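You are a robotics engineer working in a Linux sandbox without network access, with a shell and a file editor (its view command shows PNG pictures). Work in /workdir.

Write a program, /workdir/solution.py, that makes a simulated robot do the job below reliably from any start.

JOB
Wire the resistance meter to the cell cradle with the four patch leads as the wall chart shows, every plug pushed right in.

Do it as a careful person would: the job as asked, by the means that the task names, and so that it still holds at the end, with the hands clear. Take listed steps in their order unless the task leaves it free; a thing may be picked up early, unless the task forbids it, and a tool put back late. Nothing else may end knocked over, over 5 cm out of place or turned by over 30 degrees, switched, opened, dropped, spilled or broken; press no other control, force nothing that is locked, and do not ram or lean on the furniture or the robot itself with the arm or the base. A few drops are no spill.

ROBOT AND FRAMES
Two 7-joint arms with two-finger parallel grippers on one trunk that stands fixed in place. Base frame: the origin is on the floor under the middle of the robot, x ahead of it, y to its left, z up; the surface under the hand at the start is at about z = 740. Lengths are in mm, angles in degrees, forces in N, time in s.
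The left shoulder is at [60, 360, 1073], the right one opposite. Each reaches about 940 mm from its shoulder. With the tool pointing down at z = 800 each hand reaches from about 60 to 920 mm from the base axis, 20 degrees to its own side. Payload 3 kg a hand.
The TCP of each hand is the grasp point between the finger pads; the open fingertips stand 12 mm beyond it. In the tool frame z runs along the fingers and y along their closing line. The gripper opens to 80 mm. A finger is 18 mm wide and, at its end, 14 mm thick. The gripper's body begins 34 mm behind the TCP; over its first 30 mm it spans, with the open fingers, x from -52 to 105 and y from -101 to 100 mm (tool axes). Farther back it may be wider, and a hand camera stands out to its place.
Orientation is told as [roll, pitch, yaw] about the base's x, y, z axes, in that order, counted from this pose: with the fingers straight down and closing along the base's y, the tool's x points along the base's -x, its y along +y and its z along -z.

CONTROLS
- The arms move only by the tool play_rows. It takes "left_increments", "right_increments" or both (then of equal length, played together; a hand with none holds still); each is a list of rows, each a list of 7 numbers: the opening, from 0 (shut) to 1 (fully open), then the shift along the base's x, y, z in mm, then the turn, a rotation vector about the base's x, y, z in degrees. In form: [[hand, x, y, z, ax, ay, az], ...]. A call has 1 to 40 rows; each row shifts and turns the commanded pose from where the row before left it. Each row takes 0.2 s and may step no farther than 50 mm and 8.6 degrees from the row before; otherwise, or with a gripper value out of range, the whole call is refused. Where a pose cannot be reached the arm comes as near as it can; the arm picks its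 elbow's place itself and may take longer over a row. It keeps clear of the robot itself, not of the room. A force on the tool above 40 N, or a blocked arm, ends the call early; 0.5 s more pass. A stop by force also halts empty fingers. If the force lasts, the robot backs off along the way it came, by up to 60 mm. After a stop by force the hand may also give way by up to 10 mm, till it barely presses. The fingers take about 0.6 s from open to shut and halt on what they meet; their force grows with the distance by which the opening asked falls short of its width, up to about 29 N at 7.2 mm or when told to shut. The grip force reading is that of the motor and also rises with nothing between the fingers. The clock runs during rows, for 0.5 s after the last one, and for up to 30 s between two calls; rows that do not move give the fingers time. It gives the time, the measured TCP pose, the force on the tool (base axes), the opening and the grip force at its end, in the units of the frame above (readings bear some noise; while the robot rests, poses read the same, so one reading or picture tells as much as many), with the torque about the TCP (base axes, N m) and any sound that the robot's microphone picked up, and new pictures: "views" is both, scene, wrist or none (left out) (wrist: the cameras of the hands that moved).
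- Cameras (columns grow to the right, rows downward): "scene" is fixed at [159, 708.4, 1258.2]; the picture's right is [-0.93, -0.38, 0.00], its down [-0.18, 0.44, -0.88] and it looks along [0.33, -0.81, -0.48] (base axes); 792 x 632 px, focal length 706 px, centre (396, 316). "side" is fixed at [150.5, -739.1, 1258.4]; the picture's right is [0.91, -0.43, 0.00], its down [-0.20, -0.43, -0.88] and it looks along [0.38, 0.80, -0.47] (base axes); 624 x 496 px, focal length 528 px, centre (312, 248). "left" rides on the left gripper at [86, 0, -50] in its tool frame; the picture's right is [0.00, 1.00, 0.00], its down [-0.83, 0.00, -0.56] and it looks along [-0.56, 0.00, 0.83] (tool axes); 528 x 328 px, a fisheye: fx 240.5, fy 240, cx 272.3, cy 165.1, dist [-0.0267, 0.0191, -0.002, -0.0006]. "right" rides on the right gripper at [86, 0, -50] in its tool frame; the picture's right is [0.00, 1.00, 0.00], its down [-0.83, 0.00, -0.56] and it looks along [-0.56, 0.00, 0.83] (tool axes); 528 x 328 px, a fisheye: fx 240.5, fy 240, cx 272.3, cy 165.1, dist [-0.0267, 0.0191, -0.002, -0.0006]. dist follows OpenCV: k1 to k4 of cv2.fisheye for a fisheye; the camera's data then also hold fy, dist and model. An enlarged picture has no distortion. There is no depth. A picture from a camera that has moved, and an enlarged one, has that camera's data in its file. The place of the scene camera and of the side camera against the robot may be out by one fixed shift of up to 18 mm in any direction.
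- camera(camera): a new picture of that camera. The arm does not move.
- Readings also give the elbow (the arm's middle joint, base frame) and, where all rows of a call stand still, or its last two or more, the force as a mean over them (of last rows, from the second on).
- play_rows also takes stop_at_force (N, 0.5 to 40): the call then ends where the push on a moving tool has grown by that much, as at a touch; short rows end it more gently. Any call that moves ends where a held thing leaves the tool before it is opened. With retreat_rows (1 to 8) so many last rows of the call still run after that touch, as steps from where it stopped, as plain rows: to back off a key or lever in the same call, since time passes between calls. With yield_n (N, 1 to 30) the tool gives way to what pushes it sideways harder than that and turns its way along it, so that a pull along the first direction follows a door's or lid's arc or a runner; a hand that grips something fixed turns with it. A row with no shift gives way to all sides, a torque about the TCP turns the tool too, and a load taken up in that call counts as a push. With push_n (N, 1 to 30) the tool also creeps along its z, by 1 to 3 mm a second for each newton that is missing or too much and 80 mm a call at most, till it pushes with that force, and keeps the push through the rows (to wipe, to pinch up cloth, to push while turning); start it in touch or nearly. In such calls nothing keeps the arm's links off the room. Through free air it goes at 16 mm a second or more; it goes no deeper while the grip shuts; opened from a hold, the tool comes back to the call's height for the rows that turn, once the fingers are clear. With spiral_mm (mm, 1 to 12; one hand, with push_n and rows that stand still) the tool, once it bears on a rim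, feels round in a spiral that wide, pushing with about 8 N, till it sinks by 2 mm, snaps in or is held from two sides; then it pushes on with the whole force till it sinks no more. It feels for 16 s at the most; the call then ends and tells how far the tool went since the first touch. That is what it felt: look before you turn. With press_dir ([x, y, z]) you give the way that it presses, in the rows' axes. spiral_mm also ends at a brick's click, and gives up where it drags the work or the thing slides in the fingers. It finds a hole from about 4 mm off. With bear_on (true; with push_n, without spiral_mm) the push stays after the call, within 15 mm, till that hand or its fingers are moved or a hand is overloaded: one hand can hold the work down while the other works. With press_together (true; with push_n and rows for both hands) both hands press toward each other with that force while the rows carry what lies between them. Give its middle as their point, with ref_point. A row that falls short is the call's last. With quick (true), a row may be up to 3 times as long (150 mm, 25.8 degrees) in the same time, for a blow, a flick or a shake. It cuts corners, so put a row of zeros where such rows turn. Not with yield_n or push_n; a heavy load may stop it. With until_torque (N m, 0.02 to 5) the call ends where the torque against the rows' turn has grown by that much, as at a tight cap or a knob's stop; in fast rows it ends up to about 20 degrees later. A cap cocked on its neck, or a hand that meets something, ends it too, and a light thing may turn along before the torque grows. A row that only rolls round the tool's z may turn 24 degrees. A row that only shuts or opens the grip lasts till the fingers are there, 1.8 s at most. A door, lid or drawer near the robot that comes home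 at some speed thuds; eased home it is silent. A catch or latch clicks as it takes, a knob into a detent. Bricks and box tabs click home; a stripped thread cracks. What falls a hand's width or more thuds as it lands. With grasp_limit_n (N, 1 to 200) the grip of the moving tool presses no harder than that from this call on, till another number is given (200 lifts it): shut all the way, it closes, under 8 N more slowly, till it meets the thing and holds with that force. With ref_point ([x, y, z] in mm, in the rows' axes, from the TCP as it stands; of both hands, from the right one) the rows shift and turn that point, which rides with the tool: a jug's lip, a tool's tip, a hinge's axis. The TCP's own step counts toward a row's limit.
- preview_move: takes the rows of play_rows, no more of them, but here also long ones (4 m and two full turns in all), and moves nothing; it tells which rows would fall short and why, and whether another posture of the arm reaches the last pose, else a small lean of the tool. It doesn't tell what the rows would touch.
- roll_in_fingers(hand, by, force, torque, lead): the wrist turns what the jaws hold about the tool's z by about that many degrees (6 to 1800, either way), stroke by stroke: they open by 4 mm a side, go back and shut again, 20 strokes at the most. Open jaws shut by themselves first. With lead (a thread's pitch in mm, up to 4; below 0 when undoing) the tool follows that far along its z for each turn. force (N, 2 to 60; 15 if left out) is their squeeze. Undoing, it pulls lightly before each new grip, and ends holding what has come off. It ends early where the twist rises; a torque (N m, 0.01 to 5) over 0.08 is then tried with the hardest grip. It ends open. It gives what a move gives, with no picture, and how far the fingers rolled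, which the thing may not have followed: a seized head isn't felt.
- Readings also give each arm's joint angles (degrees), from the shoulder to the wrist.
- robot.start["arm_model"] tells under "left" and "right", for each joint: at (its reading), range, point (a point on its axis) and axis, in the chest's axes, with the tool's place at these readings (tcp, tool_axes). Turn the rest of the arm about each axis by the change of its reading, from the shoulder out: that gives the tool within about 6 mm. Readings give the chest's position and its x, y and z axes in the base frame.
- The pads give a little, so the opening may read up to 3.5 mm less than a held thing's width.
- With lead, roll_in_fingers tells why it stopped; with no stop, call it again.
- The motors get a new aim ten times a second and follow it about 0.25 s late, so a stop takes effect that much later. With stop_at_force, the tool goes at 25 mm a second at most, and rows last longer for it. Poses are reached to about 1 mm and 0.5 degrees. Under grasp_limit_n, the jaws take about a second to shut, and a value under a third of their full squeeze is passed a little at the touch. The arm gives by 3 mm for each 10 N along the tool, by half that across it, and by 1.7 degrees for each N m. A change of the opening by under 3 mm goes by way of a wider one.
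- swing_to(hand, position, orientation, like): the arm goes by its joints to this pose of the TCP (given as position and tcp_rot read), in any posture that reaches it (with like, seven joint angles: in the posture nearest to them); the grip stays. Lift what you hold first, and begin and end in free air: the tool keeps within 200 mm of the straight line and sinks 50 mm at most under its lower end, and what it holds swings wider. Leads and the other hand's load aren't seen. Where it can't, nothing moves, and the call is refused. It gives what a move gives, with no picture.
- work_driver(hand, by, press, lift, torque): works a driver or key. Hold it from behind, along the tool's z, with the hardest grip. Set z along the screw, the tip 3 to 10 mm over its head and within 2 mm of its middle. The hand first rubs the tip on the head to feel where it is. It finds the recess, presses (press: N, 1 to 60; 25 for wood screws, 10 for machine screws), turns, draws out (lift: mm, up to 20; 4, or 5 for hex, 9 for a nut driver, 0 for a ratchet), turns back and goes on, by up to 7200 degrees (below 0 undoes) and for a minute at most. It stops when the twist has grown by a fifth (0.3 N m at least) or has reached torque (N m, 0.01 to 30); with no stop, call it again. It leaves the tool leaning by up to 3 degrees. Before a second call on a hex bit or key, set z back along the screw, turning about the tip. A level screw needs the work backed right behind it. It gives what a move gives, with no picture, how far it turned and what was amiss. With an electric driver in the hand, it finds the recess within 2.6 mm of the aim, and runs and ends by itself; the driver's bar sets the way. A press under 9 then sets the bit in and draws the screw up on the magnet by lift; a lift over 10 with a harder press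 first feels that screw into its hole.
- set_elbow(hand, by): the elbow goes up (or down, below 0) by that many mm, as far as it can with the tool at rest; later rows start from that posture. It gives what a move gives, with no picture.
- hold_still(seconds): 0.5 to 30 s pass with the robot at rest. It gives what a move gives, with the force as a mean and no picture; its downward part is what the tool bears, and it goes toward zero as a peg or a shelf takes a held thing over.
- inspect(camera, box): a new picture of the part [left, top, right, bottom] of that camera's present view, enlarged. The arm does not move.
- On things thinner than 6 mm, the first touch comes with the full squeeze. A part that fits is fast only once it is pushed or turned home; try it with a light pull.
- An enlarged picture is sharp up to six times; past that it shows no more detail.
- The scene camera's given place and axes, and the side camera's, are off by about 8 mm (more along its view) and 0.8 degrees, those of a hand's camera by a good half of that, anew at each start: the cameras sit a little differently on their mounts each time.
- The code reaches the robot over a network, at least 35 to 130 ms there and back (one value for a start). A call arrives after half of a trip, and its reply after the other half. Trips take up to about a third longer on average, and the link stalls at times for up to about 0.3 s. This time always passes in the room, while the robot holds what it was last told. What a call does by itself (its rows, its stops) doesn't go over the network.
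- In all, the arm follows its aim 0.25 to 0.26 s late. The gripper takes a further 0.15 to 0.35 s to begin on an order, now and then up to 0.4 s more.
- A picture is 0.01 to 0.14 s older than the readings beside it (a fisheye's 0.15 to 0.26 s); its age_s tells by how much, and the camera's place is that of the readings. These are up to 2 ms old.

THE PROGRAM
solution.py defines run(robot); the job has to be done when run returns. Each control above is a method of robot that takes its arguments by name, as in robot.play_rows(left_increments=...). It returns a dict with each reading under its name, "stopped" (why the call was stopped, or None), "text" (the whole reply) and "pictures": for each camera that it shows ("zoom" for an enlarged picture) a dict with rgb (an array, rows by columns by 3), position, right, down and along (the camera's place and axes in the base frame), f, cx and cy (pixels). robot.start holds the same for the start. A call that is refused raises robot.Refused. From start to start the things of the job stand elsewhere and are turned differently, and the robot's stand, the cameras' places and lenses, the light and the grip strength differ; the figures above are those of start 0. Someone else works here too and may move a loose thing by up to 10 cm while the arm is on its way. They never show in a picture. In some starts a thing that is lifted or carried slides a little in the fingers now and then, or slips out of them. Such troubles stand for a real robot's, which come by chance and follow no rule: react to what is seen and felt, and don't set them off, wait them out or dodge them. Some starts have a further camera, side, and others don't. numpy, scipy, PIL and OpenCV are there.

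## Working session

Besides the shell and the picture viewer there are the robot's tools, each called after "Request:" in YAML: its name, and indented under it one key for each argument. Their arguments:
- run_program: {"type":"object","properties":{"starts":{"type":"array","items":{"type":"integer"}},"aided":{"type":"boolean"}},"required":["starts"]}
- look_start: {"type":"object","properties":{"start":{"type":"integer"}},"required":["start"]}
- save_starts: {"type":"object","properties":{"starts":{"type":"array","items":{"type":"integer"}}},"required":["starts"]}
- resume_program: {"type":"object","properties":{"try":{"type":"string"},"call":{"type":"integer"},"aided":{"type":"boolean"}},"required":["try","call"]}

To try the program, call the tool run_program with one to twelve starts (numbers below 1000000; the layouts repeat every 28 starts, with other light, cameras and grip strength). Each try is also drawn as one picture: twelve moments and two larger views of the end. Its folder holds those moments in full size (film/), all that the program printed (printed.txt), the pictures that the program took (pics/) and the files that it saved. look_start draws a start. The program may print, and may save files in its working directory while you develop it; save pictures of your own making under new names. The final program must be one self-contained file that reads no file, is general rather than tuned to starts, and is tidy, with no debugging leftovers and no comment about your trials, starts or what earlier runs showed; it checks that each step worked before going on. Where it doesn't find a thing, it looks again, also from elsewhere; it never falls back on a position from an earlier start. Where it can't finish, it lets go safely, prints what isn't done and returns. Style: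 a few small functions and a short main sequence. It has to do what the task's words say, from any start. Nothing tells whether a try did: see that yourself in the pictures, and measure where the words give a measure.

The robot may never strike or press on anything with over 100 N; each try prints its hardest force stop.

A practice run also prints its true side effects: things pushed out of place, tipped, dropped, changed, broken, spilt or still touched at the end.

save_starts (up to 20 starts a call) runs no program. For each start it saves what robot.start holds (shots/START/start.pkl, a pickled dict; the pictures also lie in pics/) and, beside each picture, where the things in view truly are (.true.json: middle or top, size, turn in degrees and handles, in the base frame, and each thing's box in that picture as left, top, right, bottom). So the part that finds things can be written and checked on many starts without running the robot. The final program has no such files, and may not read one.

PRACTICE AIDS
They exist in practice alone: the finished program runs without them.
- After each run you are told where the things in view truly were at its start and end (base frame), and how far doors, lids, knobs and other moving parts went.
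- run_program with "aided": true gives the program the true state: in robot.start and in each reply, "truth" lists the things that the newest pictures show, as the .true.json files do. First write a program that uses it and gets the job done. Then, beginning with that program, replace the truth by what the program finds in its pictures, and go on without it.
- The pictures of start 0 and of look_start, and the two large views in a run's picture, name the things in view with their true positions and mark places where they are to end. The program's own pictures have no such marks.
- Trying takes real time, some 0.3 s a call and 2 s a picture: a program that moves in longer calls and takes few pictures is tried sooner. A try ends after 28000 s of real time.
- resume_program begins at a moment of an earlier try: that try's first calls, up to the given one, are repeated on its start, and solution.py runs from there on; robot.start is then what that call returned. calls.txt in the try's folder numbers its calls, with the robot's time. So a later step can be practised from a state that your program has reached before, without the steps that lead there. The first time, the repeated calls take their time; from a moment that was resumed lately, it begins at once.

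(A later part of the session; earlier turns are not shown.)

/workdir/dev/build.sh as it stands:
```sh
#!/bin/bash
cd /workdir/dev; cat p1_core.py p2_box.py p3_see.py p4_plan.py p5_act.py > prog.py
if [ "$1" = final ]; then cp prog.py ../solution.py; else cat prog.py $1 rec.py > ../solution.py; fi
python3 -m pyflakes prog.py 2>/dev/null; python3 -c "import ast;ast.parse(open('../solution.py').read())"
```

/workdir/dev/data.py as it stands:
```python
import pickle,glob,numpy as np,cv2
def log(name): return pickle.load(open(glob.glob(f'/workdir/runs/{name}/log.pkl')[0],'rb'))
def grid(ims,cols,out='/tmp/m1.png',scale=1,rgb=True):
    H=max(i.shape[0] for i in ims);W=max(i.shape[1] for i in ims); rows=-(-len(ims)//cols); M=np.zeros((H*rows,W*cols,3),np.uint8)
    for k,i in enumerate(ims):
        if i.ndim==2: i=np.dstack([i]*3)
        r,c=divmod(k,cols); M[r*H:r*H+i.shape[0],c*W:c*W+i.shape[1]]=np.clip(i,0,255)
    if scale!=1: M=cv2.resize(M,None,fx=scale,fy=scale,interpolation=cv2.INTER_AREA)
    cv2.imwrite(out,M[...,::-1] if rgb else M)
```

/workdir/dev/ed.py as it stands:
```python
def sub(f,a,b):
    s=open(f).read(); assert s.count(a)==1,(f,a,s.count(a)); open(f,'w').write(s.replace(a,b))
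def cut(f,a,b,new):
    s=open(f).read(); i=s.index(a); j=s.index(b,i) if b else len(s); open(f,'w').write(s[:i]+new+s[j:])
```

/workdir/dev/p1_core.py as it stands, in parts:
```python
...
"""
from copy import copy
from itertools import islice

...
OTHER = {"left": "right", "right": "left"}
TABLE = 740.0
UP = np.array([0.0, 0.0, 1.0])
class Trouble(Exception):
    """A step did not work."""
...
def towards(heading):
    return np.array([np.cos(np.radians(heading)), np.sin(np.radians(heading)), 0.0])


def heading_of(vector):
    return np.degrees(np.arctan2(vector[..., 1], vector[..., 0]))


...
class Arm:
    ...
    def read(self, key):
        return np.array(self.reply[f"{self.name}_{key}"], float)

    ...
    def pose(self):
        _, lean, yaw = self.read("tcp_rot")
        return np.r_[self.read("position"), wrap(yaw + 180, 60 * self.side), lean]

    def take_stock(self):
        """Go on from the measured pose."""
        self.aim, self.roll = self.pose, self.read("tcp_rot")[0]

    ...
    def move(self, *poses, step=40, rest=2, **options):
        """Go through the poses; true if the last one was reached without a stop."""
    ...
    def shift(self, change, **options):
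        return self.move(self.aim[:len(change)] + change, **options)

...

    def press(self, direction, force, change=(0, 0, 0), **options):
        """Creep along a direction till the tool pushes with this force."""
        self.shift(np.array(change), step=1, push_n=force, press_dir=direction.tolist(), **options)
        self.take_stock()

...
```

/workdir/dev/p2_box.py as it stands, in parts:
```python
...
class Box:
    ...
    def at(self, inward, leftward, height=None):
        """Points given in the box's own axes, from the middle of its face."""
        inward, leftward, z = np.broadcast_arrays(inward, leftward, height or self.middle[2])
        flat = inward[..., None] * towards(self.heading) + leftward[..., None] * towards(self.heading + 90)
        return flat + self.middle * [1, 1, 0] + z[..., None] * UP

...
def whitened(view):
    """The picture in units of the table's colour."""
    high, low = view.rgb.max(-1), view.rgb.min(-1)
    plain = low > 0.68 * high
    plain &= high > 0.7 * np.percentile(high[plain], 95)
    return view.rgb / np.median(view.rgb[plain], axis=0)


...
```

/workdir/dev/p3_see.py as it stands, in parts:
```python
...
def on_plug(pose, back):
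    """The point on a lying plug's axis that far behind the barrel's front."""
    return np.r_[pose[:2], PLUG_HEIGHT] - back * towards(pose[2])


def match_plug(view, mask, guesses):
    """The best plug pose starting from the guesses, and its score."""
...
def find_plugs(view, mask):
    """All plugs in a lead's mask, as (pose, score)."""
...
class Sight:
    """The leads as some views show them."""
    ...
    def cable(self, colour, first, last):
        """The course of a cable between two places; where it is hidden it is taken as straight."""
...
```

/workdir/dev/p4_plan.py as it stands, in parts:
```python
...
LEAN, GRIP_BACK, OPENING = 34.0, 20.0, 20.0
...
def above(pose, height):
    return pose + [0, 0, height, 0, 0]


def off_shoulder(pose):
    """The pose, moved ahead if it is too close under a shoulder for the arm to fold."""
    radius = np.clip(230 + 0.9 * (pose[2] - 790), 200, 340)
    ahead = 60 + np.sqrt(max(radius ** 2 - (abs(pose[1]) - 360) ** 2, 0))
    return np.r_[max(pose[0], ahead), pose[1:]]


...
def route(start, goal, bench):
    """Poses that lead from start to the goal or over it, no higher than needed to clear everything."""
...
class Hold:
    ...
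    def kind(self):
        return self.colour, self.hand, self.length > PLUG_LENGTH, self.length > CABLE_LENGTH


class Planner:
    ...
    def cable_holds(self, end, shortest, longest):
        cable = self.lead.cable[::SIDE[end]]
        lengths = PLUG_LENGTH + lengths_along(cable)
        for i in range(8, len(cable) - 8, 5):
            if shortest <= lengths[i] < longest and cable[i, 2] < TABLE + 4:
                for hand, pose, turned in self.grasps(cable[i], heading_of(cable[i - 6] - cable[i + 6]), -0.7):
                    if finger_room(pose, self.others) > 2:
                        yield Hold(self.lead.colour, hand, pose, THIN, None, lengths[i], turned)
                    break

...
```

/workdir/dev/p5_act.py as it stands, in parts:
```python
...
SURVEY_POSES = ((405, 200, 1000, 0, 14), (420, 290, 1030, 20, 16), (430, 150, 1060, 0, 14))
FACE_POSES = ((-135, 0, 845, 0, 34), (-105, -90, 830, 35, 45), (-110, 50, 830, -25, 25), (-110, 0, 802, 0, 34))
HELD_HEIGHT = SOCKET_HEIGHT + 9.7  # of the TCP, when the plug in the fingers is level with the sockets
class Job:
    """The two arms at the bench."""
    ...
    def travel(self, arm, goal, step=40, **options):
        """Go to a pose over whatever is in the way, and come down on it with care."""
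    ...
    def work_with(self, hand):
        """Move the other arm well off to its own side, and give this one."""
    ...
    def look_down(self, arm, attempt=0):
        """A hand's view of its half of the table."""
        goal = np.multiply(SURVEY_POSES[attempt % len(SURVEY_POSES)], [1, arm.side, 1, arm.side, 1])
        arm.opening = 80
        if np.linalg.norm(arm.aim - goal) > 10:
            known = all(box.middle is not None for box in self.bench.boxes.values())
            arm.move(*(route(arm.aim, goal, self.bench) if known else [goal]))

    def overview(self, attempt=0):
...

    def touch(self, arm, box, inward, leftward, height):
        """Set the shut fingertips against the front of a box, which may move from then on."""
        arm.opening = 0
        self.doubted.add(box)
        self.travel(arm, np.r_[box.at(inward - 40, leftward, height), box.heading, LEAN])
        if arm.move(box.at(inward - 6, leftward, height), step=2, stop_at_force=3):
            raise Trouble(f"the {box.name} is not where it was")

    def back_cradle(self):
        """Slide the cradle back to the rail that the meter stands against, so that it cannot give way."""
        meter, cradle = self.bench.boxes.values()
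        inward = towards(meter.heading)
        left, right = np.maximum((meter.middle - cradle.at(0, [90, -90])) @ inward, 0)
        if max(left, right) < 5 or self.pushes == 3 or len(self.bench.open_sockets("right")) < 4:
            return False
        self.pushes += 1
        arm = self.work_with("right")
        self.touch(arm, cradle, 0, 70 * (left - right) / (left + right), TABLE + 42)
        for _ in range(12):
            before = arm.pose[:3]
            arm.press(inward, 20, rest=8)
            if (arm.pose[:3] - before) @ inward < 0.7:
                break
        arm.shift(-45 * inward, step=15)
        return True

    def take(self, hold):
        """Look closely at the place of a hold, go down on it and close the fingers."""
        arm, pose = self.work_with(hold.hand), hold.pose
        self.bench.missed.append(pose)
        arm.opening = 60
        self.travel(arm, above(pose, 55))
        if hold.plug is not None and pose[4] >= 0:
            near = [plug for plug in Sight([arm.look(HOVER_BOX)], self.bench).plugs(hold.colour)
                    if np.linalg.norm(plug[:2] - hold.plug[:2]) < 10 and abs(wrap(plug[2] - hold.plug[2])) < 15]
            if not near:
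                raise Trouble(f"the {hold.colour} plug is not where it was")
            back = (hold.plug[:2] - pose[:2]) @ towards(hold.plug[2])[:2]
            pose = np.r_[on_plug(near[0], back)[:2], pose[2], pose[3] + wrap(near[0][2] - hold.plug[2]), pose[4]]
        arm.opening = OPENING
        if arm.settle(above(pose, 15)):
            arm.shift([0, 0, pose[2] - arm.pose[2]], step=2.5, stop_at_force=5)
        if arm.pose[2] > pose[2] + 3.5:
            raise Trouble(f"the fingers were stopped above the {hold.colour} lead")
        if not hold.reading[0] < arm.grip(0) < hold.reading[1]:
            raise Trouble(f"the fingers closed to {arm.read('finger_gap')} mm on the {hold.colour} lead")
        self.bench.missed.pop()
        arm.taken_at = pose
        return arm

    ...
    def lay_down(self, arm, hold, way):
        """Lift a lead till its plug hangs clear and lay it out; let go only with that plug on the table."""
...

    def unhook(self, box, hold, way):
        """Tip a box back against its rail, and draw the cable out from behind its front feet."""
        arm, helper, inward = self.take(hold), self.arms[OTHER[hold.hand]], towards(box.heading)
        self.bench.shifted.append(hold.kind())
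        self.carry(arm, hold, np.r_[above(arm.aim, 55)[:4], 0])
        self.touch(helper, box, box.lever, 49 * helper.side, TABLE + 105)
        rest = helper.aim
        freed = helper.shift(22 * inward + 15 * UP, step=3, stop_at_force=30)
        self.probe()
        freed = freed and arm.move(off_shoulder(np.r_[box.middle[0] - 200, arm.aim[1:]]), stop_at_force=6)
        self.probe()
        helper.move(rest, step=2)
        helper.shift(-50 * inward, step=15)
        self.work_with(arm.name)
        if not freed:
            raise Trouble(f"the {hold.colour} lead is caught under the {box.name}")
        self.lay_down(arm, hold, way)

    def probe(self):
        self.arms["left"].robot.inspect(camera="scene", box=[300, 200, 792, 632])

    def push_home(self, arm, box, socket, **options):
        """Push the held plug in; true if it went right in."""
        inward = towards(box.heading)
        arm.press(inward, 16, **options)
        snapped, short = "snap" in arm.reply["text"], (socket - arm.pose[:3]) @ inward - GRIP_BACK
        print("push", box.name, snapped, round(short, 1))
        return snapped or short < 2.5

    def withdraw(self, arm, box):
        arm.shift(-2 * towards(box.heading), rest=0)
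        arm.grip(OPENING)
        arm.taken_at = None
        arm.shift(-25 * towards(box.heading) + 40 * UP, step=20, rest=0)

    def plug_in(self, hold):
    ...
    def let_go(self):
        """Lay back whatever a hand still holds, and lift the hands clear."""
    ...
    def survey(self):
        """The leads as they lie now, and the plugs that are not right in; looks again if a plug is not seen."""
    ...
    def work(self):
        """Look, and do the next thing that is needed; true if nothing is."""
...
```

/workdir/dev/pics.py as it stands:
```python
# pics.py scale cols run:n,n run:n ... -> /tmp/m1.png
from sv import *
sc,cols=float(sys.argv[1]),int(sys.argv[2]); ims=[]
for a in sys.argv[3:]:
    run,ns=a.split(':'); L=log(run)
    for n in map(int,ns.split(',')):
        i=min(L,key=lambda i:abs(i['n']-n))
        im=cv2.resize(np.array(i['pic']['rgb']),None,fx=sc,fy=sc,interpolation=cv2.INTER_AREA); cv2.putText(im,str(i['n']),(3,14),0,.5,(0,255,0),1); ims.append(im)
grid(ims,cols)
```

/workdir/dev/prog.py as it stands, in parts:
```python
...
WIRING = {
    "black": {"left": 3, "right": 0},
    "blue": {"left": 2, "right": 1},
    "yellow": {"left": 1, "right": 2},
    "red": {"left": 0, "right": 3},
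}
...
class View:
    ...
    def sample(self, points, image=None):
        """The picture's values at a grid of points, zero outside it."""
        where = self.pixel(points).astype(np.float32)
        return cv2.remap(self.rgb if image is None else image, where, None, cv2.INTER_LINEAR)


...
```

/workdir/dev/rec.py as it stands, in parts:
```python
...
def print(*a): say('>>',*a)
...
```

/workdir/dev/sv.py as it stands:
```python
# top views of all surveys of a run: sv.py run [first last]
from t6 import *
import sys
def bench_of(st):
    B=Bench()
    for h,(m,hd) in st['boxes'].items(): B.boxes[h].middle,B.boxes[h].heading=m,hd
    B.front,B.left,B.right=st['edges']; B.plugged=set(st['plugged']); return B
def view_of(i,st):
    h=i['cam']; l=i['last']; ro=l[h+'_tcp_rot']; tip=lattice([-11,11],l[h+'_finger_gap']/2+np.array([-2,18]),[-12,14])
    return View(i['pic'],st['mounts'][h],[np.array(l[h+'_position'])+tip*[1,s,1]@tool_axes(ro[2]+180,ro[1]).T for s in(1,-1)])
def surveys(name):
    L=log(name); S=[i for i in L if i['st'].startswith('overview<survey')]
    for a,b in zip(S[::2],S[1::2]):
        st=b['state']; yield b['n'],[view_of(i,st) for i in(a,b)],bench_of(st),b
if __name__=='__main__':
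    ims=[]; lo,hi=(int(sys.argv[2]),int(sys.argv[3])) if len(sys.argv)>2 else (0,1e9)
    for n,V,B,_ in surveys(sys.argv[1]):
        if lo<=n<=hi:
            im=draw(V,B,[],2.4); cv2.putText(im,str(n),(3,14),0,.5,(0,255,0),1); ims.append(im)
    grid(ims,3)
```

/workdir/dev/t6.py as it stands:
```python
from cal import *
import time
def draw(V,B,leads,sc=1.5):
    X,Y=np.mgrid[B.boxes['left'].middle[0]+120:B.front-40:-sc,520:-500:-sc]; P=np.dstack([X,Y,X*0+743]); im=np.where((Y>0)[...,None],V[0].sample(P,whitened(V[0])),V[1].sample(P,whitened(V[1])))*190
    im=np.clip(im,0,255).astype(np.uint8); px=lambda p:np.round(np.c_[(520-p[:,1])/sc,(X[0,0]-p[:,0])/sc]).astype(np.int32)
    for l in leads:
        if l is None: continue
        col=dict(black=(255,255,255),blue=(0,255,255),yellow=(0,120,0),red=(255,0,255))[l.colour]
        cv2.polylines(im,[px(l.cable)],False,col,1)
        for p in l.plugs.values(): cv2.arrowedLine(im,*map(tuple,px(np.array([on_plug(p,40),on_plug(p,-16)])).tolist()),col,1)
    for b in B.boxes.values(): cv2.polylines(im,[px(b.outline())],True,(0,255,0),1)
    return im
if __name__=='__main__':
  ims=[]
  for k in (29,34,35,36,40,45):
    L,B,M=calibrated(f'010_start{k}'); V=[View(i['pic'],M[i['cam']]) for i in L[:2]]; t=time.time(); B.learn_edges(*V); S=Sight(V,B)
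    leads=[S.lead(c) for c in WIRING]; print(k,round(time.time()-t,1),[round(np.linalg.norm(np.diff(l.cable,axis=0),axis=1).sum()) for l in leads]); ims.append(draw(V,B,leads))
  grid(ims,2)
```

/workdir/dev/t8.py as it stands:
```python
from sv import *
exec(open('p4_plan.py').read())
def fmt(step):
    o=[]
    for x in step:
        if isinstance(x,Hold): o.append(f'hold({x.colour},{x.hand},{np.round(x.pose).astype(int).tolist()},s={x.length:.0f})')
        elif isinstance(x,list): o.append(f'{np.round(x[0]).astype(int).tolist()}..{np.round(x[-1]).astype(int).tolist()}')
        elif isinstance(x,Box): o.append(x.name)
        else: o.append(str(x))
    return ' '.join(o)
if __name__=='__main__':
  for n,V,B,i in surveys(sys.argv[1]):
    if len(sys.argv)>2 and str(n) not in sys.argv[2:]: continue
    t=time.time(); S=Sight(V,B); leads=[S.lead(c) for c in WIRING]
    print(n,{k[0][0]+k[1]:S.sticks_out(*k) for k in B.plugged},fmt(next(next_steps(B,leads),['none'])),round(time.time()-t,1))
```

```bash
cd /workdir/dev; for r in 020_start2 019_start0 019_start5; do for h in l r; do echo -n "$r $h: "; grep " $h .*look_down" ../runs/$r/log.txt | sed -E 's/.*q\[(-?[0-9]+),(-?[0-9]+),(-?[0-9]+).*/\1,\3/' | tr '\n' ' '; echo; done; done; grep -E '^#.* l \[' ../runs/020_start2/log.txt | sed -n '8,34p' | cut -c1-130
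```

```text
020_start2 l: 31,-5 53,-29 52,-28 52,-28 -18,50 -14,46 -18,50 -16,48 -16,48 -15,47 -14,46 -13,46 -10,42 -11,42 -10,42 -12,44 -7,38 -13,44 -11,43 
020_start2 r: 30,-4 28,-2 22,4 20,6 20,7 20,7 19,8 19,8 36,-11 23,4 34,-8 32,-6 31,-6 32,-6 28,-2 29,-4 30,-4 30,-4 25,1 
019_start0 l: 30,-5 22,5 22,5 23,4 23,4 30,-5 31,-6 30,-5 31,-6 32,-8 31,-7 32,-7 32,-7 31,-6 30,-5 24,2 26,0 21,5 22,5 23,3 22,5 23,4 
019_start0 r: 30,-5 32,-7 32,-8 33,-8 34,-10 34,-10 32,-8 34,-10 36,-11 31,-6 33,-9 31,-6 28,-2 24,2 24,2 25,1 33,-9 34,-9 31,-6 32,-7 32,-7 35,-11 
019_start5 l: 34,-10 27,-2 27,-2 28,-2 30,-5 30,-5 28,-3 28,-3 29,-4 29,-4 32,-7 23,4 24,3 26,0 26,-1 27,-2 23,3 25,1 22,5 23,3 23,3 22,4 26,0 28,-2 
019_start5 r: 35,-10 26,0 25,1 21,6 21,6 23,4 23,4 25,1 25,0 24,2 24,2 25,1 26,0 24,2 23,3 22,5 21,6 25,1 27,-1 27,-2 29,-4 32,-7 32,-8 34,-10 
#18 t31 l [350.8,119.4,846.7] h-0 l34 F[0,0,0] g80.1 q[44,1,-5,158,-109,22,-37] e1391 sight_sockets<calibrate  
#20 t33 l [378.3,30.6,830.7] h35 l45 F[0,0,0] g80.1 q[54,18,4,138,-67,52,-31] e1348 sight_sockets<calibrate  
#22 t37 l [470.5,470.6,932.0] h60 l20 F[0,1,0] g80.1 q[22,-12,-38,156,-51,28,-92] e1395 work_with<sight_sockets<calibrate  
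#44 t76 l [403.9,201.4,1002.6] h-0 l14 F[0,0,0] g80.1 q[53,-34,-29,162,-35,40,-129] e1376 look_down<overview<spot_cradle  
#47 t78 l [467.8,470.9,930.7] h60 l20 F[0,0,0] g80.1 q[20,-12,-37,156,-51,27,-92] e1396 work_with<sight_sockets<find_again  
#53 t89 l [404.9,200.0,1003.0] h-0 l14 F[0,-1,0] g80.1 q[52,-33,-28,162,-34,40,-129] e1384 look_down<overview<survey  
#56 t94 l [470.4,471.3,931.3] h60 l20 F[0,-1,0] g80.1 q[20,-12,-37,156,-50,27,-93] e1396 work_with<take<shift_plug  
#68 t149 l [405.6,202.2,1000.7] h-0 l14 F[0,-1,0] g80.1 q[52,-33,-28,162,-34,40,-130] e1378 look_down<lay_down<shift_plug  
#78 t169 l [305.4,331.4,809.9] h90 l15 F[0,0,-1] g59.7 q[-50,-54,104,172,82,44,-120] e1247 travel<take<shift_plug  
#80 t172 l [304.1,323.7,769.3] h88 l15 F[0,0,0] g20.2 q[-59,-55,118,168,93,40,-125] e1221 take<shift_plug  
#81 t174 l [304.1,322.9,754.2] h88 l15 F[0,0,0] g20.2 q[-62,-57,122,166,97,40,-127] e1210 take<shift_plug  
#82 t176 l [304.0,322.9,754.2] h88 l15 F[0,0,0] g10.6 q[-62,-57,122,166,97,40,-127] e1210 grip<take<shift_plug  
#83 t178 l [304.0,323.5,799.2] h88 l15 F[0,0,0] g10.6 q[-52,-52,108,171,84,41,-121] e1248 carry<lay_down<shift_plug  
#84 t205 l [346.8,-78.4,1254.9] h90 l15 F[0,0,0] g10.6 q[-54,-49,73,83,35,114,-65] e1298 travel<carry<lay_down  
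#85 t213 l [358.7,320.9,879.1] h90 l15 F[0,0,0] g10.6 q[-48,-47,81,168,52,43,-108] e1301 lay_down<shift_plug  
#86 t216 l [347.2,364.4,785.3] h90 l15 F[0,0,-1] g10.6 q[-87,-34,120,166,72,17,-126] e1313 lay_down<shift_plug  
#89 t220 l [347.9,363.9,769.7] h90 l15 F[0,0,0] g10.6 q[-93,-36,127,163,78,16,-131] e1300 put_down<lay_down<shift_plug  
#90 t222 l [347.6,364.0,757.5] h90 l15 F[0,0,0] g10.6 q[-97,-38,132,161,84,16,-135] e1290 put_down<lay_down<shift_plug  
#91 t223 l [348.1,363.7,757.5] h90 l15 F[0,0,0] g19.5 q[-96,-38,132,161,83,16,-135] e1289 grip<put_down<lay_down  
#92 t224 l [348.5,364.8,807.6] h90 l15 F[0,-1,0] g19.5 q[-77,-32,108,168,63,20,-120] e1325 put_down<lay_down<shift_plug  
#93 t228 l [402.8,201.6,999.5] h-0 l14 F[0,0,0] g80.0 q[-18,-43,50,162,39,42,-181] e1341 look_down<overview<survey  
#97 t236 l [382.1,313.1,814.3] h87 l15 F[0,0,0] g60.1 q[-72,-37,107,162,57,27,-113] e1311 travel<take<shift_plug  
#99 t240 l [380.8,313.4,774.5] h85 l15 F[0,0,0] g19.9 q[-86,-37,124,159,68,20,-121] e1297 take<shift_plug  
#100 t241 l [380.8,310.1,771.2] h85 l15 F[0,0,0] g19.9 q[-87,-38,125,159,68,19,-121] e1294 take<shift_plug  
#101 t243 l [381.5,309.3,756.3] h85 l15 F[0,0,0] g19.9 q[-91,-39,130,157,72,18,-124] e1286 take<shift_plug  
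#102 t244 l [381.5,309.3,756.3] h85 l15 F[0,0,0] g10.3 q[-91,-39,130,157,72,18,-124] e1286 grip<take<shift_plug  
#103 t246 l [380.9,309.3,800.8] h85 l15 F[0,0,0] g10.3 q[-77,-36,113,162,60,23,-116] e1312 carry<lay_down<shift_plug  
```

```bash
cd /workdir/dev; cat > /tmp/e.py <<'E'
import sys; sys.path.insert(0,'/workdir/dev')
from ed import *
sub('p1_core.py','from copy import copy\n','from contextlib import suppress\nfrom copy import copy\n')
sub('p1_core.py','''    def press(self, direction''','''    def untwist(self, joints):
        """Bring the arm back near these joint angles if it has strayed from them; the hand stays."""
        if np.abs(self.read("joint angles") - joints).max() > 35:
            with suppress(self.robot.Refused):
                self.reply = self.robot.swing_to(hand=self.name, position=self.read("position").tolist(),
                                                 orientation=self.read("tcp_rot").tolist(), like=list(joints))
                self.take_stock()

    def press(self, direction''')
sub('p1_core.py','''    def press(self, direction, force, change=(0, 0, 0), **options):
        """Creep along a direction till the tool pushes with this force."""
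        self.shift(np.array(change), step=1, push_n=force, press_dir=direction.tolist(), **options)''','''    def press(self, direction, force, **options):
        """Creep along a direction till the tool pushes with this force."""
        self.move(self.aim, push_n=force, press_dir=direction.tolist(), **options)''')
sub('p5_act.py','FACE_POSES = (','SURVEY_JOINTS = (32, -33, -10, 163, -21, 38, -136)\nFACE_POSES = (')
sub('p5_act.py','''            arm.move(*(route(arm.aim, goal, self.bench) if known else [goal]))
''','''            if arm.move(*(route(arm.aim, goal, self.bench) if known else [goal])):
                arm.untwist(SURVEY_JOINTS)
''')
cut('p5_act.py','    def touch(','    def back_cradle','''    def touch(self, arm, box, pose):
        """From a pose close in front of a box, set the shut fingertips against it; it may move from then on."""
        arm.opening = 0
        self.doubted.add(box)
        self.travel(arm, pose)
        if arm.shift(34 * towards(box.heading), step=2, stop_at_force=3):
            raise Trouble(f"the {box.name} is not where it was")

''')
sub('p5_act.py','''        self.touch(arm, cradle, 0, 70 * (left - right) / (left + right), TABLE + 42)''','''        aside = 70 * (left - right) / (left + right)
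        self.touch(arm, cradle, np.r_[cradle.at(-40, aside, TABLE + 42), cradle.heading, LEAN])''')
sub('p5_act.py','step=2.5, stop_at_force=5)','step=1.5, stop_at_force=5)')
sub('p4_plan.py','heading_of(cable[i - 6] - cable[i + 6]), -0.7)','heading_of(cable[i - 6] - cable[i + 6]), -0.4)')
cut('p5_act.py','    def unhook(','    def withdraw','''    def unhook(self, box, hold, way):
        """Tip a box back against its rail with one hand; the other draws the cable out from under its feet."""
        arm, helper, inward = self.take(hold), self.arms[OTHER[hold.hand]], towards(box.heading)
        self.bench.shifted.append(hold.kind())
        place = box.at(box.lever - 36, 49 * helper.side, TABLE + 109)
        self.touch(helper, box, np.r_[place, box.heading + 90 * helper.side, -8])
        rest = helper.aim
        freed = helper.shift(21 * inward + 15 * UP, step=2, stop_at_force=33)
        self.probe()
        front = off_shoulder(np.r_[box.middle[0] - 200, above(arm.aim, 30)[1:]])
        freed = freed and arm.move(arm.aim + [-15, 0, 14, 0, 0], front, stop_at_force=6)
        self.probe()
        helper.move(rest, step=1.5)
        helper.move(place, place + 50 * UP, step=15)
        self.work_with(arm.name)
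        if not freed:
            raise Trouble(f"the {hold.colour} lead is caught under the {box.name}")
        self.lay_down(arm, hold, way)

    def probe(self):
        self.arms["left"].robot.camera(camera="scene")

    def push_home(self, arm, box, socket, **options):
        """Push the held plug in till it snaps home, harder if it stops just short; true if it went right in."""
        inward = towards(box.heading)
        for force in (16, 21, 26):
            arm.press(inward, force, **options)
            snapped, short = "snap" in arm.reply["text"], (socket - arm.pose[:3]) @ inward - GRIP_BACK
            print("push", box.name, snapped, round(short, 1))
            if snapped or short > 8:
                return snapped
            options = {"rest": 10}
        return short < 3

''')
E
python3 /tmp/e.py; cat > x1.py <<'E'
def restore(job,robot,st):
    for h,a in job.arms.items():
        a.mount=np.array(st['mounts'][h]); job.bench.boxes[h].middle=np.array(st['boxes'][h][0]); job.bench.boxes[h].heading=st['boxes'][h][1]
    b=job.bench; b.front,b.left,b.right=st['edges']; b.plugged=set(st['plugged']); job.calibrated=True; job.pushes=2
_J=Job.__init__
def _init(self,robot):
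    _J(self,robot); restore(self,robot,STATE)
Job.__init__=_init
def run(robot):
    job=Job(robot)
    for _ in range(ROUNDS):
        try:
            if job.work(): return
        except (Trouble, robot.Refused) as trouble:
            print(trouble); job.let_go()
    job.survey()
E
cat > rs.py <<'E'
# rs.py RUN CALL ROUNDS : build a solution that resumes with the state logged at or after CALL
import sys,os,numpy as np
from data import log
L=log(sys.argv[1]); i=[i for i in L if i['n']>=int(sys.argv[2]) and i['state']][0]; st=i['state']
S=dict(mounts={h:m.tolist() for h,m in st['mounts'].items()},boxes={h:(b[0].tolist(),float(b[1])) for h,b in st['boxes'].items()},edges=[float(e) for e in st['edges']],plugged=sorted(st['plugged']))
open('x2.py','w').write(f'STATE={S!r}\nROUNDS={sys.argv[3]}\n'+open('x1.py').read()); os.system('./build.sh x2.py'); print(i['n'],S)
E
python3 rs.py 020_start8 69 2
```

```text
69 {'mounts': {'left': [1.2456961864339482, -0.1899289298638433, -2.414690646206968, -0.2383411237784341, 0.42174500570992396, -0.007696325973114136], 'right': [-1.968300599751837, -2.896080793354362, -4.590487177034382, 0.14895938327166502, -0.017468933144223042, -0.030386045244479847]}, 'boxes': {'left': ([485.48041355357395, 120.51191023847662, 785.0], -0.11765364712165784), 'right': ([484.8764353719671, -120.65824985935538, 785.0], -0.005176061915605601)}, 'edges': [252.0, 515.0, -363.81633630968963], 'plugged': []}
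```

Request:
resume_program:
  try: "020_start8"
  call: 71
  aided: true

```text
start 8: the program ran to its end; ended at 232 s after 54 calls; force stops 0; side effects: none; picture: runs/021_start8/film.png
truly, at the start (base frame, mm): red patch lead middle [400.0, 70.0, 742.0]; red banana plug middle [416.0, 328.0, 746.0], turned -4.0 degrees; red banana plug middle [380.0, -189.0, 746.0], turned -4.0 degrees; yellow patch lead middle [281.0, 56.0, 742.0]; yellow banana plug middle [283.0, 314.0, 746.0], turned -1.0 degrees; yellow banana plug middle [275.0, -204.0, 746.0], turned -1.0 degrees; blue patch lead middle [467.0, -24.0, 742.0]; blue banana plug middle [433.0, 232.0, 746.0], turned 7.0 degrees; blue banana plug middle [496.0, -281.0, 746.0], turned 14.0 degrees; black patch lead middle [349.0, -38.0, 742.0]; black banana plug middle [342.0, 220.0, 746.0], turned 1.0 degrees; black banana plug middle [352.0, -297.0, 746.0], turned 1.0 degrees; cell cradle middle [502.0, -118.0, 795.0], turned -81.0 degrees; resistance meter middle [535.0, 120.0, 797.0], turned -90.0 degrees; blue relay middle [513.0, -393.0, 773.0], turned -90.0 degrees; blue relay middle [463.0, -393.0, 773.0], turned -90.0 degrees
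truly, at the end (base frame, mm): red patch lead middle [400.0, 70.0, 742.0]; red banana plug middle [416.0, 328.0, 746.0], turned -4.0 degrees; red banana plug middle [380.0, -189.0, 746.0], turned -4.0 degrees; yellow patch lead middle [281.0, 56.0, 742.0]; yellow banana plug middle [283.0, 314.0, 746.0], turned -1.0 degrees; yellow banana plug middle [275.0, -204.0, 746.0], turned -1.0 degrees; blue patch lead middle [389.0, -16.0, 743.0]; blue banana plug middle [435.0, 218.0, 746.0], turned -1.0 degrees; blue banana plug middle [308.0, -246.0, 746.0], turned -5.0 degrees; black patch lead middle [349.0, -38.0, 742.0]; black banana plug middle [342.0, 220.0, 746.0], turned 1.0 degrees; black banana plug middle [352.0, -297.0, 746.0], turned 1.0 degrees; resistance meter middle [535.0, 120.0, 797.0], turned -90.0 degrees; cell cradle middle [535.0, -120.0, 795.0], turned -90.0 degrees; red blade fuse middle [420.0, -393.0, 765.0], turned -90.0 degrees; orange blade fuse middle [383.0, -393.0, 765.0], turned -90.0 degrees
```

```bash
cd /workdir/dev; cut -c1-150 ../runs/021_start8/log.txt | sed -n '5,34p'; python3 pics.py 1 2 021_start8:14,16
```

```text
>> cell 1.8
>> outs {}
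#5 t128 l [420.6,290.1,1029.8] h20 l16 F[0,1,0] g80.2 q[30,-38,-17,163,-29,44,-127] e1369 look_down<overview<survey  
#6 t130 r [419.7,-292.0,1029.2] h-20 l16 F[0,-1,0] g79.4 q[30,-38,-18,163,-29,44,-126] e1371 look_down<overview<survey  
#7 pic left overview<survey
#8 pic right overview<survey
>> cell 2.1
>> outs {}
#9 t133 l [430.1,149.9,1061.7] h0 l14 F[0,-1,0] g80.2 q[45,-27,-13,150,-20,46,-135] e1392 look_down<overview<survey  
#10 t135 r [427.1,-149.6,1056.2] h0 l14 F[0,1,0] g79.4 q[46,-27,-14,151,-20,45,-135] e1388 look_down<overview<survey  
#11 pic left overview<survey
#12 pic right overview<survey
>> cell 1.5
>> outs {}
== #12 unhook cradle hold(blue,right,[487, -301, 755, -104, 15],s=-10) [305, -265, 795, -100, 15]..[305, -265, 755, -100, 15]
#13 t140 l [469.9,470.0,930.7] h60 l20 F[0,0,-1] g80.2 q[6,-11,-22,157,-46,25,-96] e1400 work_with<take<unhook  
#14 t144 r [488.6,-300.6,811.5] h-104 l15 F[0,0,0] g59.9 q[24,15,-13,145,-22,28,-46] e1359 travel<take<unhook  
#15 pic right take<unhook
#16 t147 r [488.6,-298.4,771.9] h-103 l15 F[0,0,0] g19.6 q[24,22,-13,143,-22,23,-44] e1334 take<unhook  
#17 t148 r [488.4,-299.5,769.9] h-103 l15 F[0,0,0] g19.6 q[24,22,-13,143,-22,23,-44] e1333 take<unhook  
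#18 t151 r [488.4,-299.3,754.3] h-103 l15 F[0,0,2] g19.6 q[23,25,-13,142,-23,21,-43] e1325 take<unhook  STOP  F changed by as much as was asked; the c
#19 t152 r [488.4,-299.2,754.4] h-103 l15 F[0,0,1] g2.8 q[23,25,-13,142,-23,21,-44] e1325 grip<take<unhook  
== #19 touch left cradle [484, -72, 849, 90, -8]
#20 t157 l [482.8,-70.8,890.0] h90 l-8 F[0,0,0] g0.1 q[40,22,5,120,7,33,-51] e1337 travel<touch<unhook  
#21 t159 l [483.0,-71.1,849.7] h90 l-8 F[0,0,0] g0.1 q[40,26,5,120,6,29,-51] e1317 travel<touch<unhook  
#22 t163 l [506.7,-71.8,849.0] h90 l-8 F[-1,0,1] g0.1 q[38,29,5,116,6,31,-52] e1311 touch<unhook  STOP  F changed by as much as was asked; the command
#23 t166 l [522.4,-71.9,861.4] h90 l-8 F[-10,1,-2] g0.1 q[37,29,5,113,6,34,-53] e1310 unhook  
#24 pic scene probe<unhook
#25 t176 r [286.0,-298.7,784.5] h-104 l15 F[0,0,0] g2.8 q[22,3,-12,174,-54,16,-13] e1385 unhook  
#26 pic scene probe<unhook
```

```bash
cd /workdir/dev; python3 pics.py 1 2 021_start8:24,26; cut -c1-150 ../runs/021_start8/log.txt | sed -n '35,60p'; python3 - <<'E'
from data import *
for i in log('021_start8'):
    if i['cam']=='scene': print([(t['name'],t['centre'],t.get('tilt'),t.get('foot_top_z')) for t in i['truth'] if 'cradle' in t['name']])
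E
```

```text
#27 t180 l [508.3,-71.7,855.6] h90 l-8 F[-11,3,8] g0.1 q[38,28,5,116,6,31,-52] e1312 unhook  
#28 t182 l [486.7,-70.5,894.2] h90 l-8 F[0,0,0] g0.1 q[38,22,6,120,6,34,-51] e1337 unhook  
#29 t186 l [470.4,471.0,929.6] h60 l20 F[0,-2,2] g0.1 q[3,-10,-19,157,-44,25,-97] e1396 work_with<unhook  
#30 t186 r [287.1,-298.9,786.3] h-103 l15 F[0,0,0] g2.8 q[8,2,2,174,-54,17,-13] e1385 carry<lay_down<unhook  
#31 t189 r [304.8,-266.4,793.3] h-100 l15 F[0,0,0] g2.8 q[11,2,7,171,-43,20,-19] e1385 travel<carry<lay_down  
#32 t191 r [304.4,-266.2,783.4] h-100 l15 F[0,0,0] g2.8 q[11,5,6,170,-48,18,-15] e1378 lay_down<unhook  
#33 t192 r [303.6,-266.2,768.8] h-100 l15 F[0,-1,-1] g2.8 q[12,10,4,168,-56,17,-8] e1371 put_down<lay_down<unhook  
#34 t194 r [305.0,-265.1,756.3] h-100 l15 F[0,0,0] g2.8 q[13,14,2,166,-61,16,-3] e1363 put_down<lay_down<unhook  
#35 t195 r [305.1,-265.2,756.3] h-100 l15 F[0,0,0] g19.8 q[13,13,2,166,-61,16,-4] e1363 grip<put_down<lay_down  
#36 t196 r [303.0,-266.2,805.0] h-100 l15 F[0,0,0] g19.8 q[11,-2,9,172,-37,21,-24] e1391 put_down<lay_down<unhook  
#37 t201 r [403.6,-199.6,999.8] h-0 l14 F[0,0,0] g79.9 q[39,-30,-14,163,-23,36,-136] e1386 look_down<overview<spot_cradle  
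#38 t204 l [407.4,198.5,1003.1] h-0 l14 F[0,-1,0] g80.2 q[41,-30,-16,162,-25,37,-136] e1387 look_down<overview<spot_cradle  
#39 pic left overview<spot_cradle<find_again
#40 pic right overview<spot_cradle<find_again
#41 t207 l [470.1,469.7,928.2] h60 l20 F[0,0,0] g80.2 q[6,-10,-21,157,-44,25,-97] e1400 work_with<sight_sockets<find_again  
#42 t209 r [343.0,-116.6,845.4] h-0 l34 F[0,0,-1] g79.9 q[4,1,36,159,-107,22,-36] e1389 sight_sockets<find_again  
#43 pic right sight_sockets<find_again
#44 t213 r [373.1,-28.7,831.8] h-35 l45 F[0,0,0] g79.9 q[19,24,40,137,-74,64,-27] e1337 sight_sockets<find_again  
#45 pic right sight_sockets<find_again
== #45 touch right cradle [438, -124, 782, 0, 34]
#46 t216 r [435.6,-124.9,781.8] h-0 l34 F[0,0,0] g0.0 q[0,23,29,144,-123,30,-36] e1334 travel<touch<back_cradle  
#47 t220 r [465.1,-124.4,782.4] h-0 l34 F[1,0,-1] g0.0 q[0,25,28,140,-122,28,-39] e1327 touch<back_cradle  STOP  F changed by as much as was asked; th
#48 t222 r [471.3,-122.3,781.4] h-0 l33 F[-16,0,0] g0.0 q[-1,26,27,139,-122,27,-40] e1323 back_cradle  
#49 t225 r [471.2,-122.4,781.8] h0 l33 F[-20,0,0] g0.0 q[0,26,27,139,-121,28,-41] e1324 back_cradle  
#50 t227 r [435.6,-124.1,782.2] h-1 l34 F[0,0,0] g0.0 q[1,23,29,144,-123,30,-35] e1338 back_cradle  
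#51 t229 r [404.3,-199.7,999.8] h0 l14 F[0,0,0] g80.1 q[30,-30,-4,163,-15,34,-143] e1390 look_down<overview<survey  
[('cell cradle', [542.0, -120.0, 803.0], 13, [739.0, 868.0])]
[('cell cradle', [542.0, -120.0, 803.0], 13, [739.0, 868.0])]
```

View /tmp/m1.png

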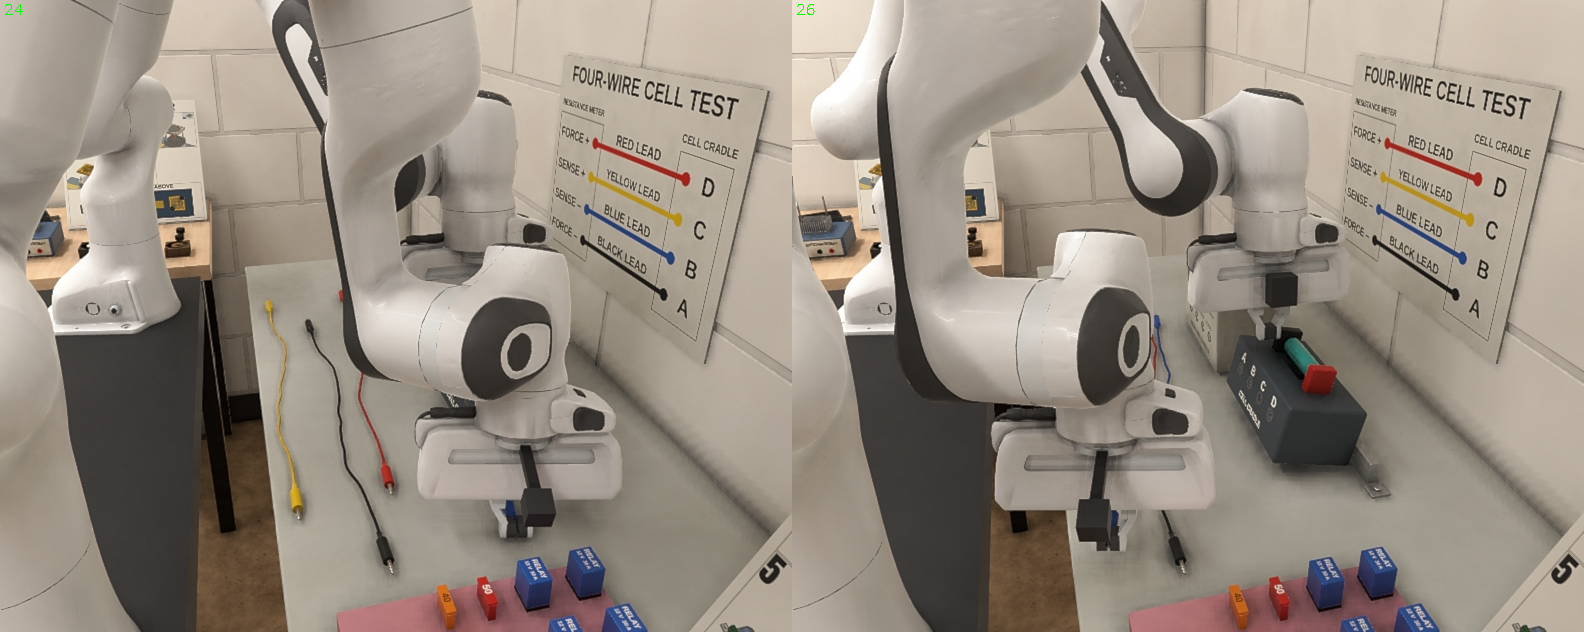

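```bash
cd /workdir/dev; cat > /tmp/e.py <<'E'
import sys; sys.path.insert(0,'/workdir/dev')
from ed import *
sub('p5_act.py','''        rest = helper.aim
''','')
sub('p5_act.py','''        helper.move(rest, step=1.5)
        helper.move(place, place + 50 * UP, step=15)
''','''        helper.move(place, step=2)
''')
sub('p5_act.py','''        self.probe()
        front''','''        front''')
E
python3 /tmp/e.py; cat > c3.py <<'E'
from sv import *
import sys
ims=[]
for n,V,B,i in surveys(sys.argv[1]):
    if str(n) not in sys.argv[2:]: continue
    S=Sight(V,B)
    for c in WIRING:
        print(n,c,[[ (np.round(p).astype(int).tolist(),round(float(s),2)) for p,s in find_plugs(v,m[c]*se)] for v,m,se in zip(V,S.masks,S.seen)])
    ims+=[v.rgb*(.5+.5*se[...,None]) for v,se in zip(V,S.seen)]
grid(ims,2)
E
python3 c3.py 021_start8 4 8
```

```text
Traceback (most recent call last):
  File "/workdir/dev/c3.py", line 4, in <module>
    for n,V,B,i in surveys(sys.argv[1]):
                   ~~~~~~~^^^^^^^^^^^^^
  File "/workdir/dev/sv.py", line 14, in surveys
    st=b['state']; yield b['n'],[view_of(i,st) for i in(a,b)],bench_of(st),b
                                 ~~~~~~~^^^^^^
  File "/workdir/dev/sv.py", line 10, in view_of
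    return View(i['pic'],st['mounts'][h],[np.array(l[h+'_position'])+tip*[1,s,1]@tool_axes(ro[2]+180,ro[1]).T for s in(1,-1)])
                         ~~^^^^^^^^^^
TypeError: 'NoneType' object is not subscriptable
```

```bash
cd /workdir/dev; cat >> rec.py <<'E'
_ji=Job.__init__
def _jinit(self,robot):
    _ji(self,robot); robot.job=self
Job.__init__=_jinit
E
sed -i "s/st=b\['state'\]; yield/st=b['state'] or [i for i in L if i['state']][0]['state']; yield/" sv.py; python3 c3.py 021_start8 4 8
```

```text
4 black [[], [([353, -309, -90], 0.93), ([356, -268, 82], 0.67)]]
4 blue [[([433, 242, 97], 0.91)], [([490, -291, -104], 0.97), ([491, -286, -104], 0.73)]]
4 yellow [[([284, 328, 90], 0.78)], [([274, -215, -91], 0.85)]]
4 red [[([418, 342, 86], 0.86)], [([378, -200, -94], 0.95)]]
8 black [[], [([353, -308, -90], 0.95)]]
8 blue [[([433, 241, 97], 0.91)], [([490, -290, -104], 0.96)]]
8 yellow [[([284, 328, 90], 0.79), ([274, -219, -93], 0.7)], [([274, -215, -92], 0.87)]]
8 red [[([418, 341, 86], 0.87)], [([379, -200, -94], 0.98)]]
```

View /tmp/m1.png

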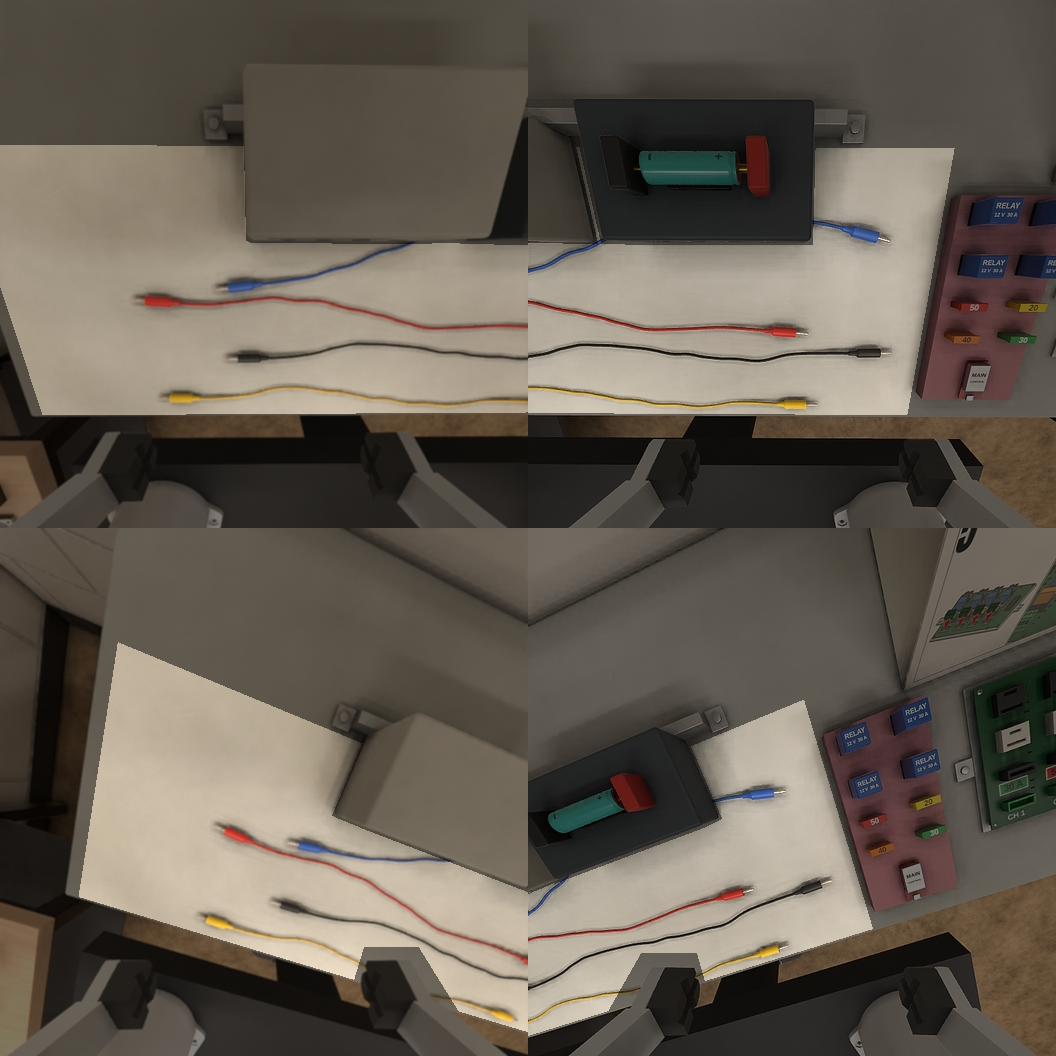

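```bash
cd /workdir/dev; cat ev.py; cat > c4.py <<'E'
from sv import *
import sys
ims=[]
for run,k in(('021_start8',4),('020_start17',56),('020_start2',55)):
  for n,V,B,i in surveys(run):
    S=Sight(V,B)
    for t in i['truth']:
        if t['name']!='black banana plug': continue
        c=np.array(t['centre']); j=0 if c[1]>0 else 1; v=V[j]
        X,Y=np.mgrid[25:-25:-.25,45:-45:-.25]; P=np.dstack([X+c[0],Y+c[1],X*0+746])
        w=whitened(v); ims+=[v.sample(P,w)*200, v.sample(P,S.masks[j]['black'])*160+80]
        g=np.array([[*(c+a*towards(h))[:2],h] for h in range(-180,180,10) for a in range(4,25,4)])
        print(run,match_plug(v,S.masks[j]['black'],g)); 
        p=match_plug(v,S.masks[j]['black'],g)[0]; q=on_plug(p,14)+np.arange(-9,10)[:,None]*towards(p[2]+90); print(v.sample(q[None],w)[0].max(-1))
    break
grid(ims,4,scale=.75)
E
python3 c4.py
```

```text
# plug detection against truth: ev.py run...
from t8 import *
def check(run,verbose=True):
    bad=[];errs=[];low=[]
    for n,V,B,i in surveys(run):
        if not i['truth']: continue
        S=Sight(V,B); T=[t for j in log_cache[run] if j['n'] in(n,n-1) for t in j['truth']]
        for c in WIRING:
            tr={tuple(t['centre']) for t in T if t['name']==c+' banana plug'}; loose=[]
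            for p in tr:
                if p[2]<770 and all(np.linalg.norm(np.subtract(p,q))>3 for q in loose): loose.append(np.array(p))
            found=[plug for view,masks,seen in zip(S.views,S.masks,S.seen) for plug in find_plugs(view,masks[c]*seen)]
            for p in loose:
                d=[(np.linalg.norm(on_plug(f,12)[:2]-p[:2]),s) for f,s in found]; ok=[x for x in d if x[0]<9]
                if not ok: bad.append((run,n,c,'miss',p.tolist()))
                else: errs.append(max(ok,key=lambda x:x[1])[0]); low.append((round(float(max(x[1] for x in ok)),2),c,n))
            for f,s in found:
                if all(np.linalg.norm(on_plug(f,14)[:2]-p[:2])>=20 for p in loose): bad.append((run,n,c,'false',np.round(f).tolist(),round(float(s),2)))
    print({k[0][0]+k[1]:float(S.sticks_out(*k) or 0) for k in B.plugged})
    print(run,len(errs),'err',np.round(np.percentile(errs,[50,95,100]),1),sorted(low)[:4],len(bad))
    for b in bad[:12]: print('  ',b[1:])
log_cache={}
for r in sys.argv[1:]: log_cache={r:log(r)}; check(r)
021_start8 (array([343.92, 232.82,  92.5 ]), np.float64(0.6396873504422094))
[0.49 0.43 0.39 0.35 0.29 0.23 0.2  0.22 0.23 0.26 0.28 0.36 0.43 0.46 0.42 0.5  0.66 0.86 0.94]
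021_start8 (array([ 352.5 , -309.25,  -91.  ]), np.float64(0.9276450306624318))
[0.91 1.01 0.73 0.43 0.19 0.37 0.46 0.44 0.38 0.31 0.26 0.24 0.22 0.18 0.2  0.38 0.47 0.5  0.49]
020_start17 (array([339. , 261. ,  91.5]), np.float64(0.6561452153160201))
[0.51 0.4  0.38 0.37 0.33 0.23 0.2  0.21 0.24 0.25 0.27 0.31 0.44 0.5  0.44 0.43 0.57 0.87 0.91]
020_start17 (array([ 309.6 , -259.03,  -73.5 ]), np.float64(0.8974269902543803))
[1.02 0.98 0.68 0.42 0.24 0.38 0.42 0.36 0.29 0.25 0.23 0.22 0.21 0.18 0.2  0.25 0.33 0.36 0.38]
020_start2 (array([380.75, 327.25,  86.5 ]), np.float64(0.7738955859896737))
[0.51 0.46 0.43 0.39 0.31 0.24 0.21 0.22 0.23 0.25 0.27 0.3  0.35 0.36 0.35 0.43 0.58 0.75 0.81]
020_start2 (array([ 265.75, -196.68, -107.5 ]), np.float64(0.722102458335232))
[0.82 0.61 0.42 0.44 0.48 0.41 0.35 0.29 0.25 0.23 0.2  0.19 0.17 0.2  0.25 0.31 0.35 0.39 0.47]
```

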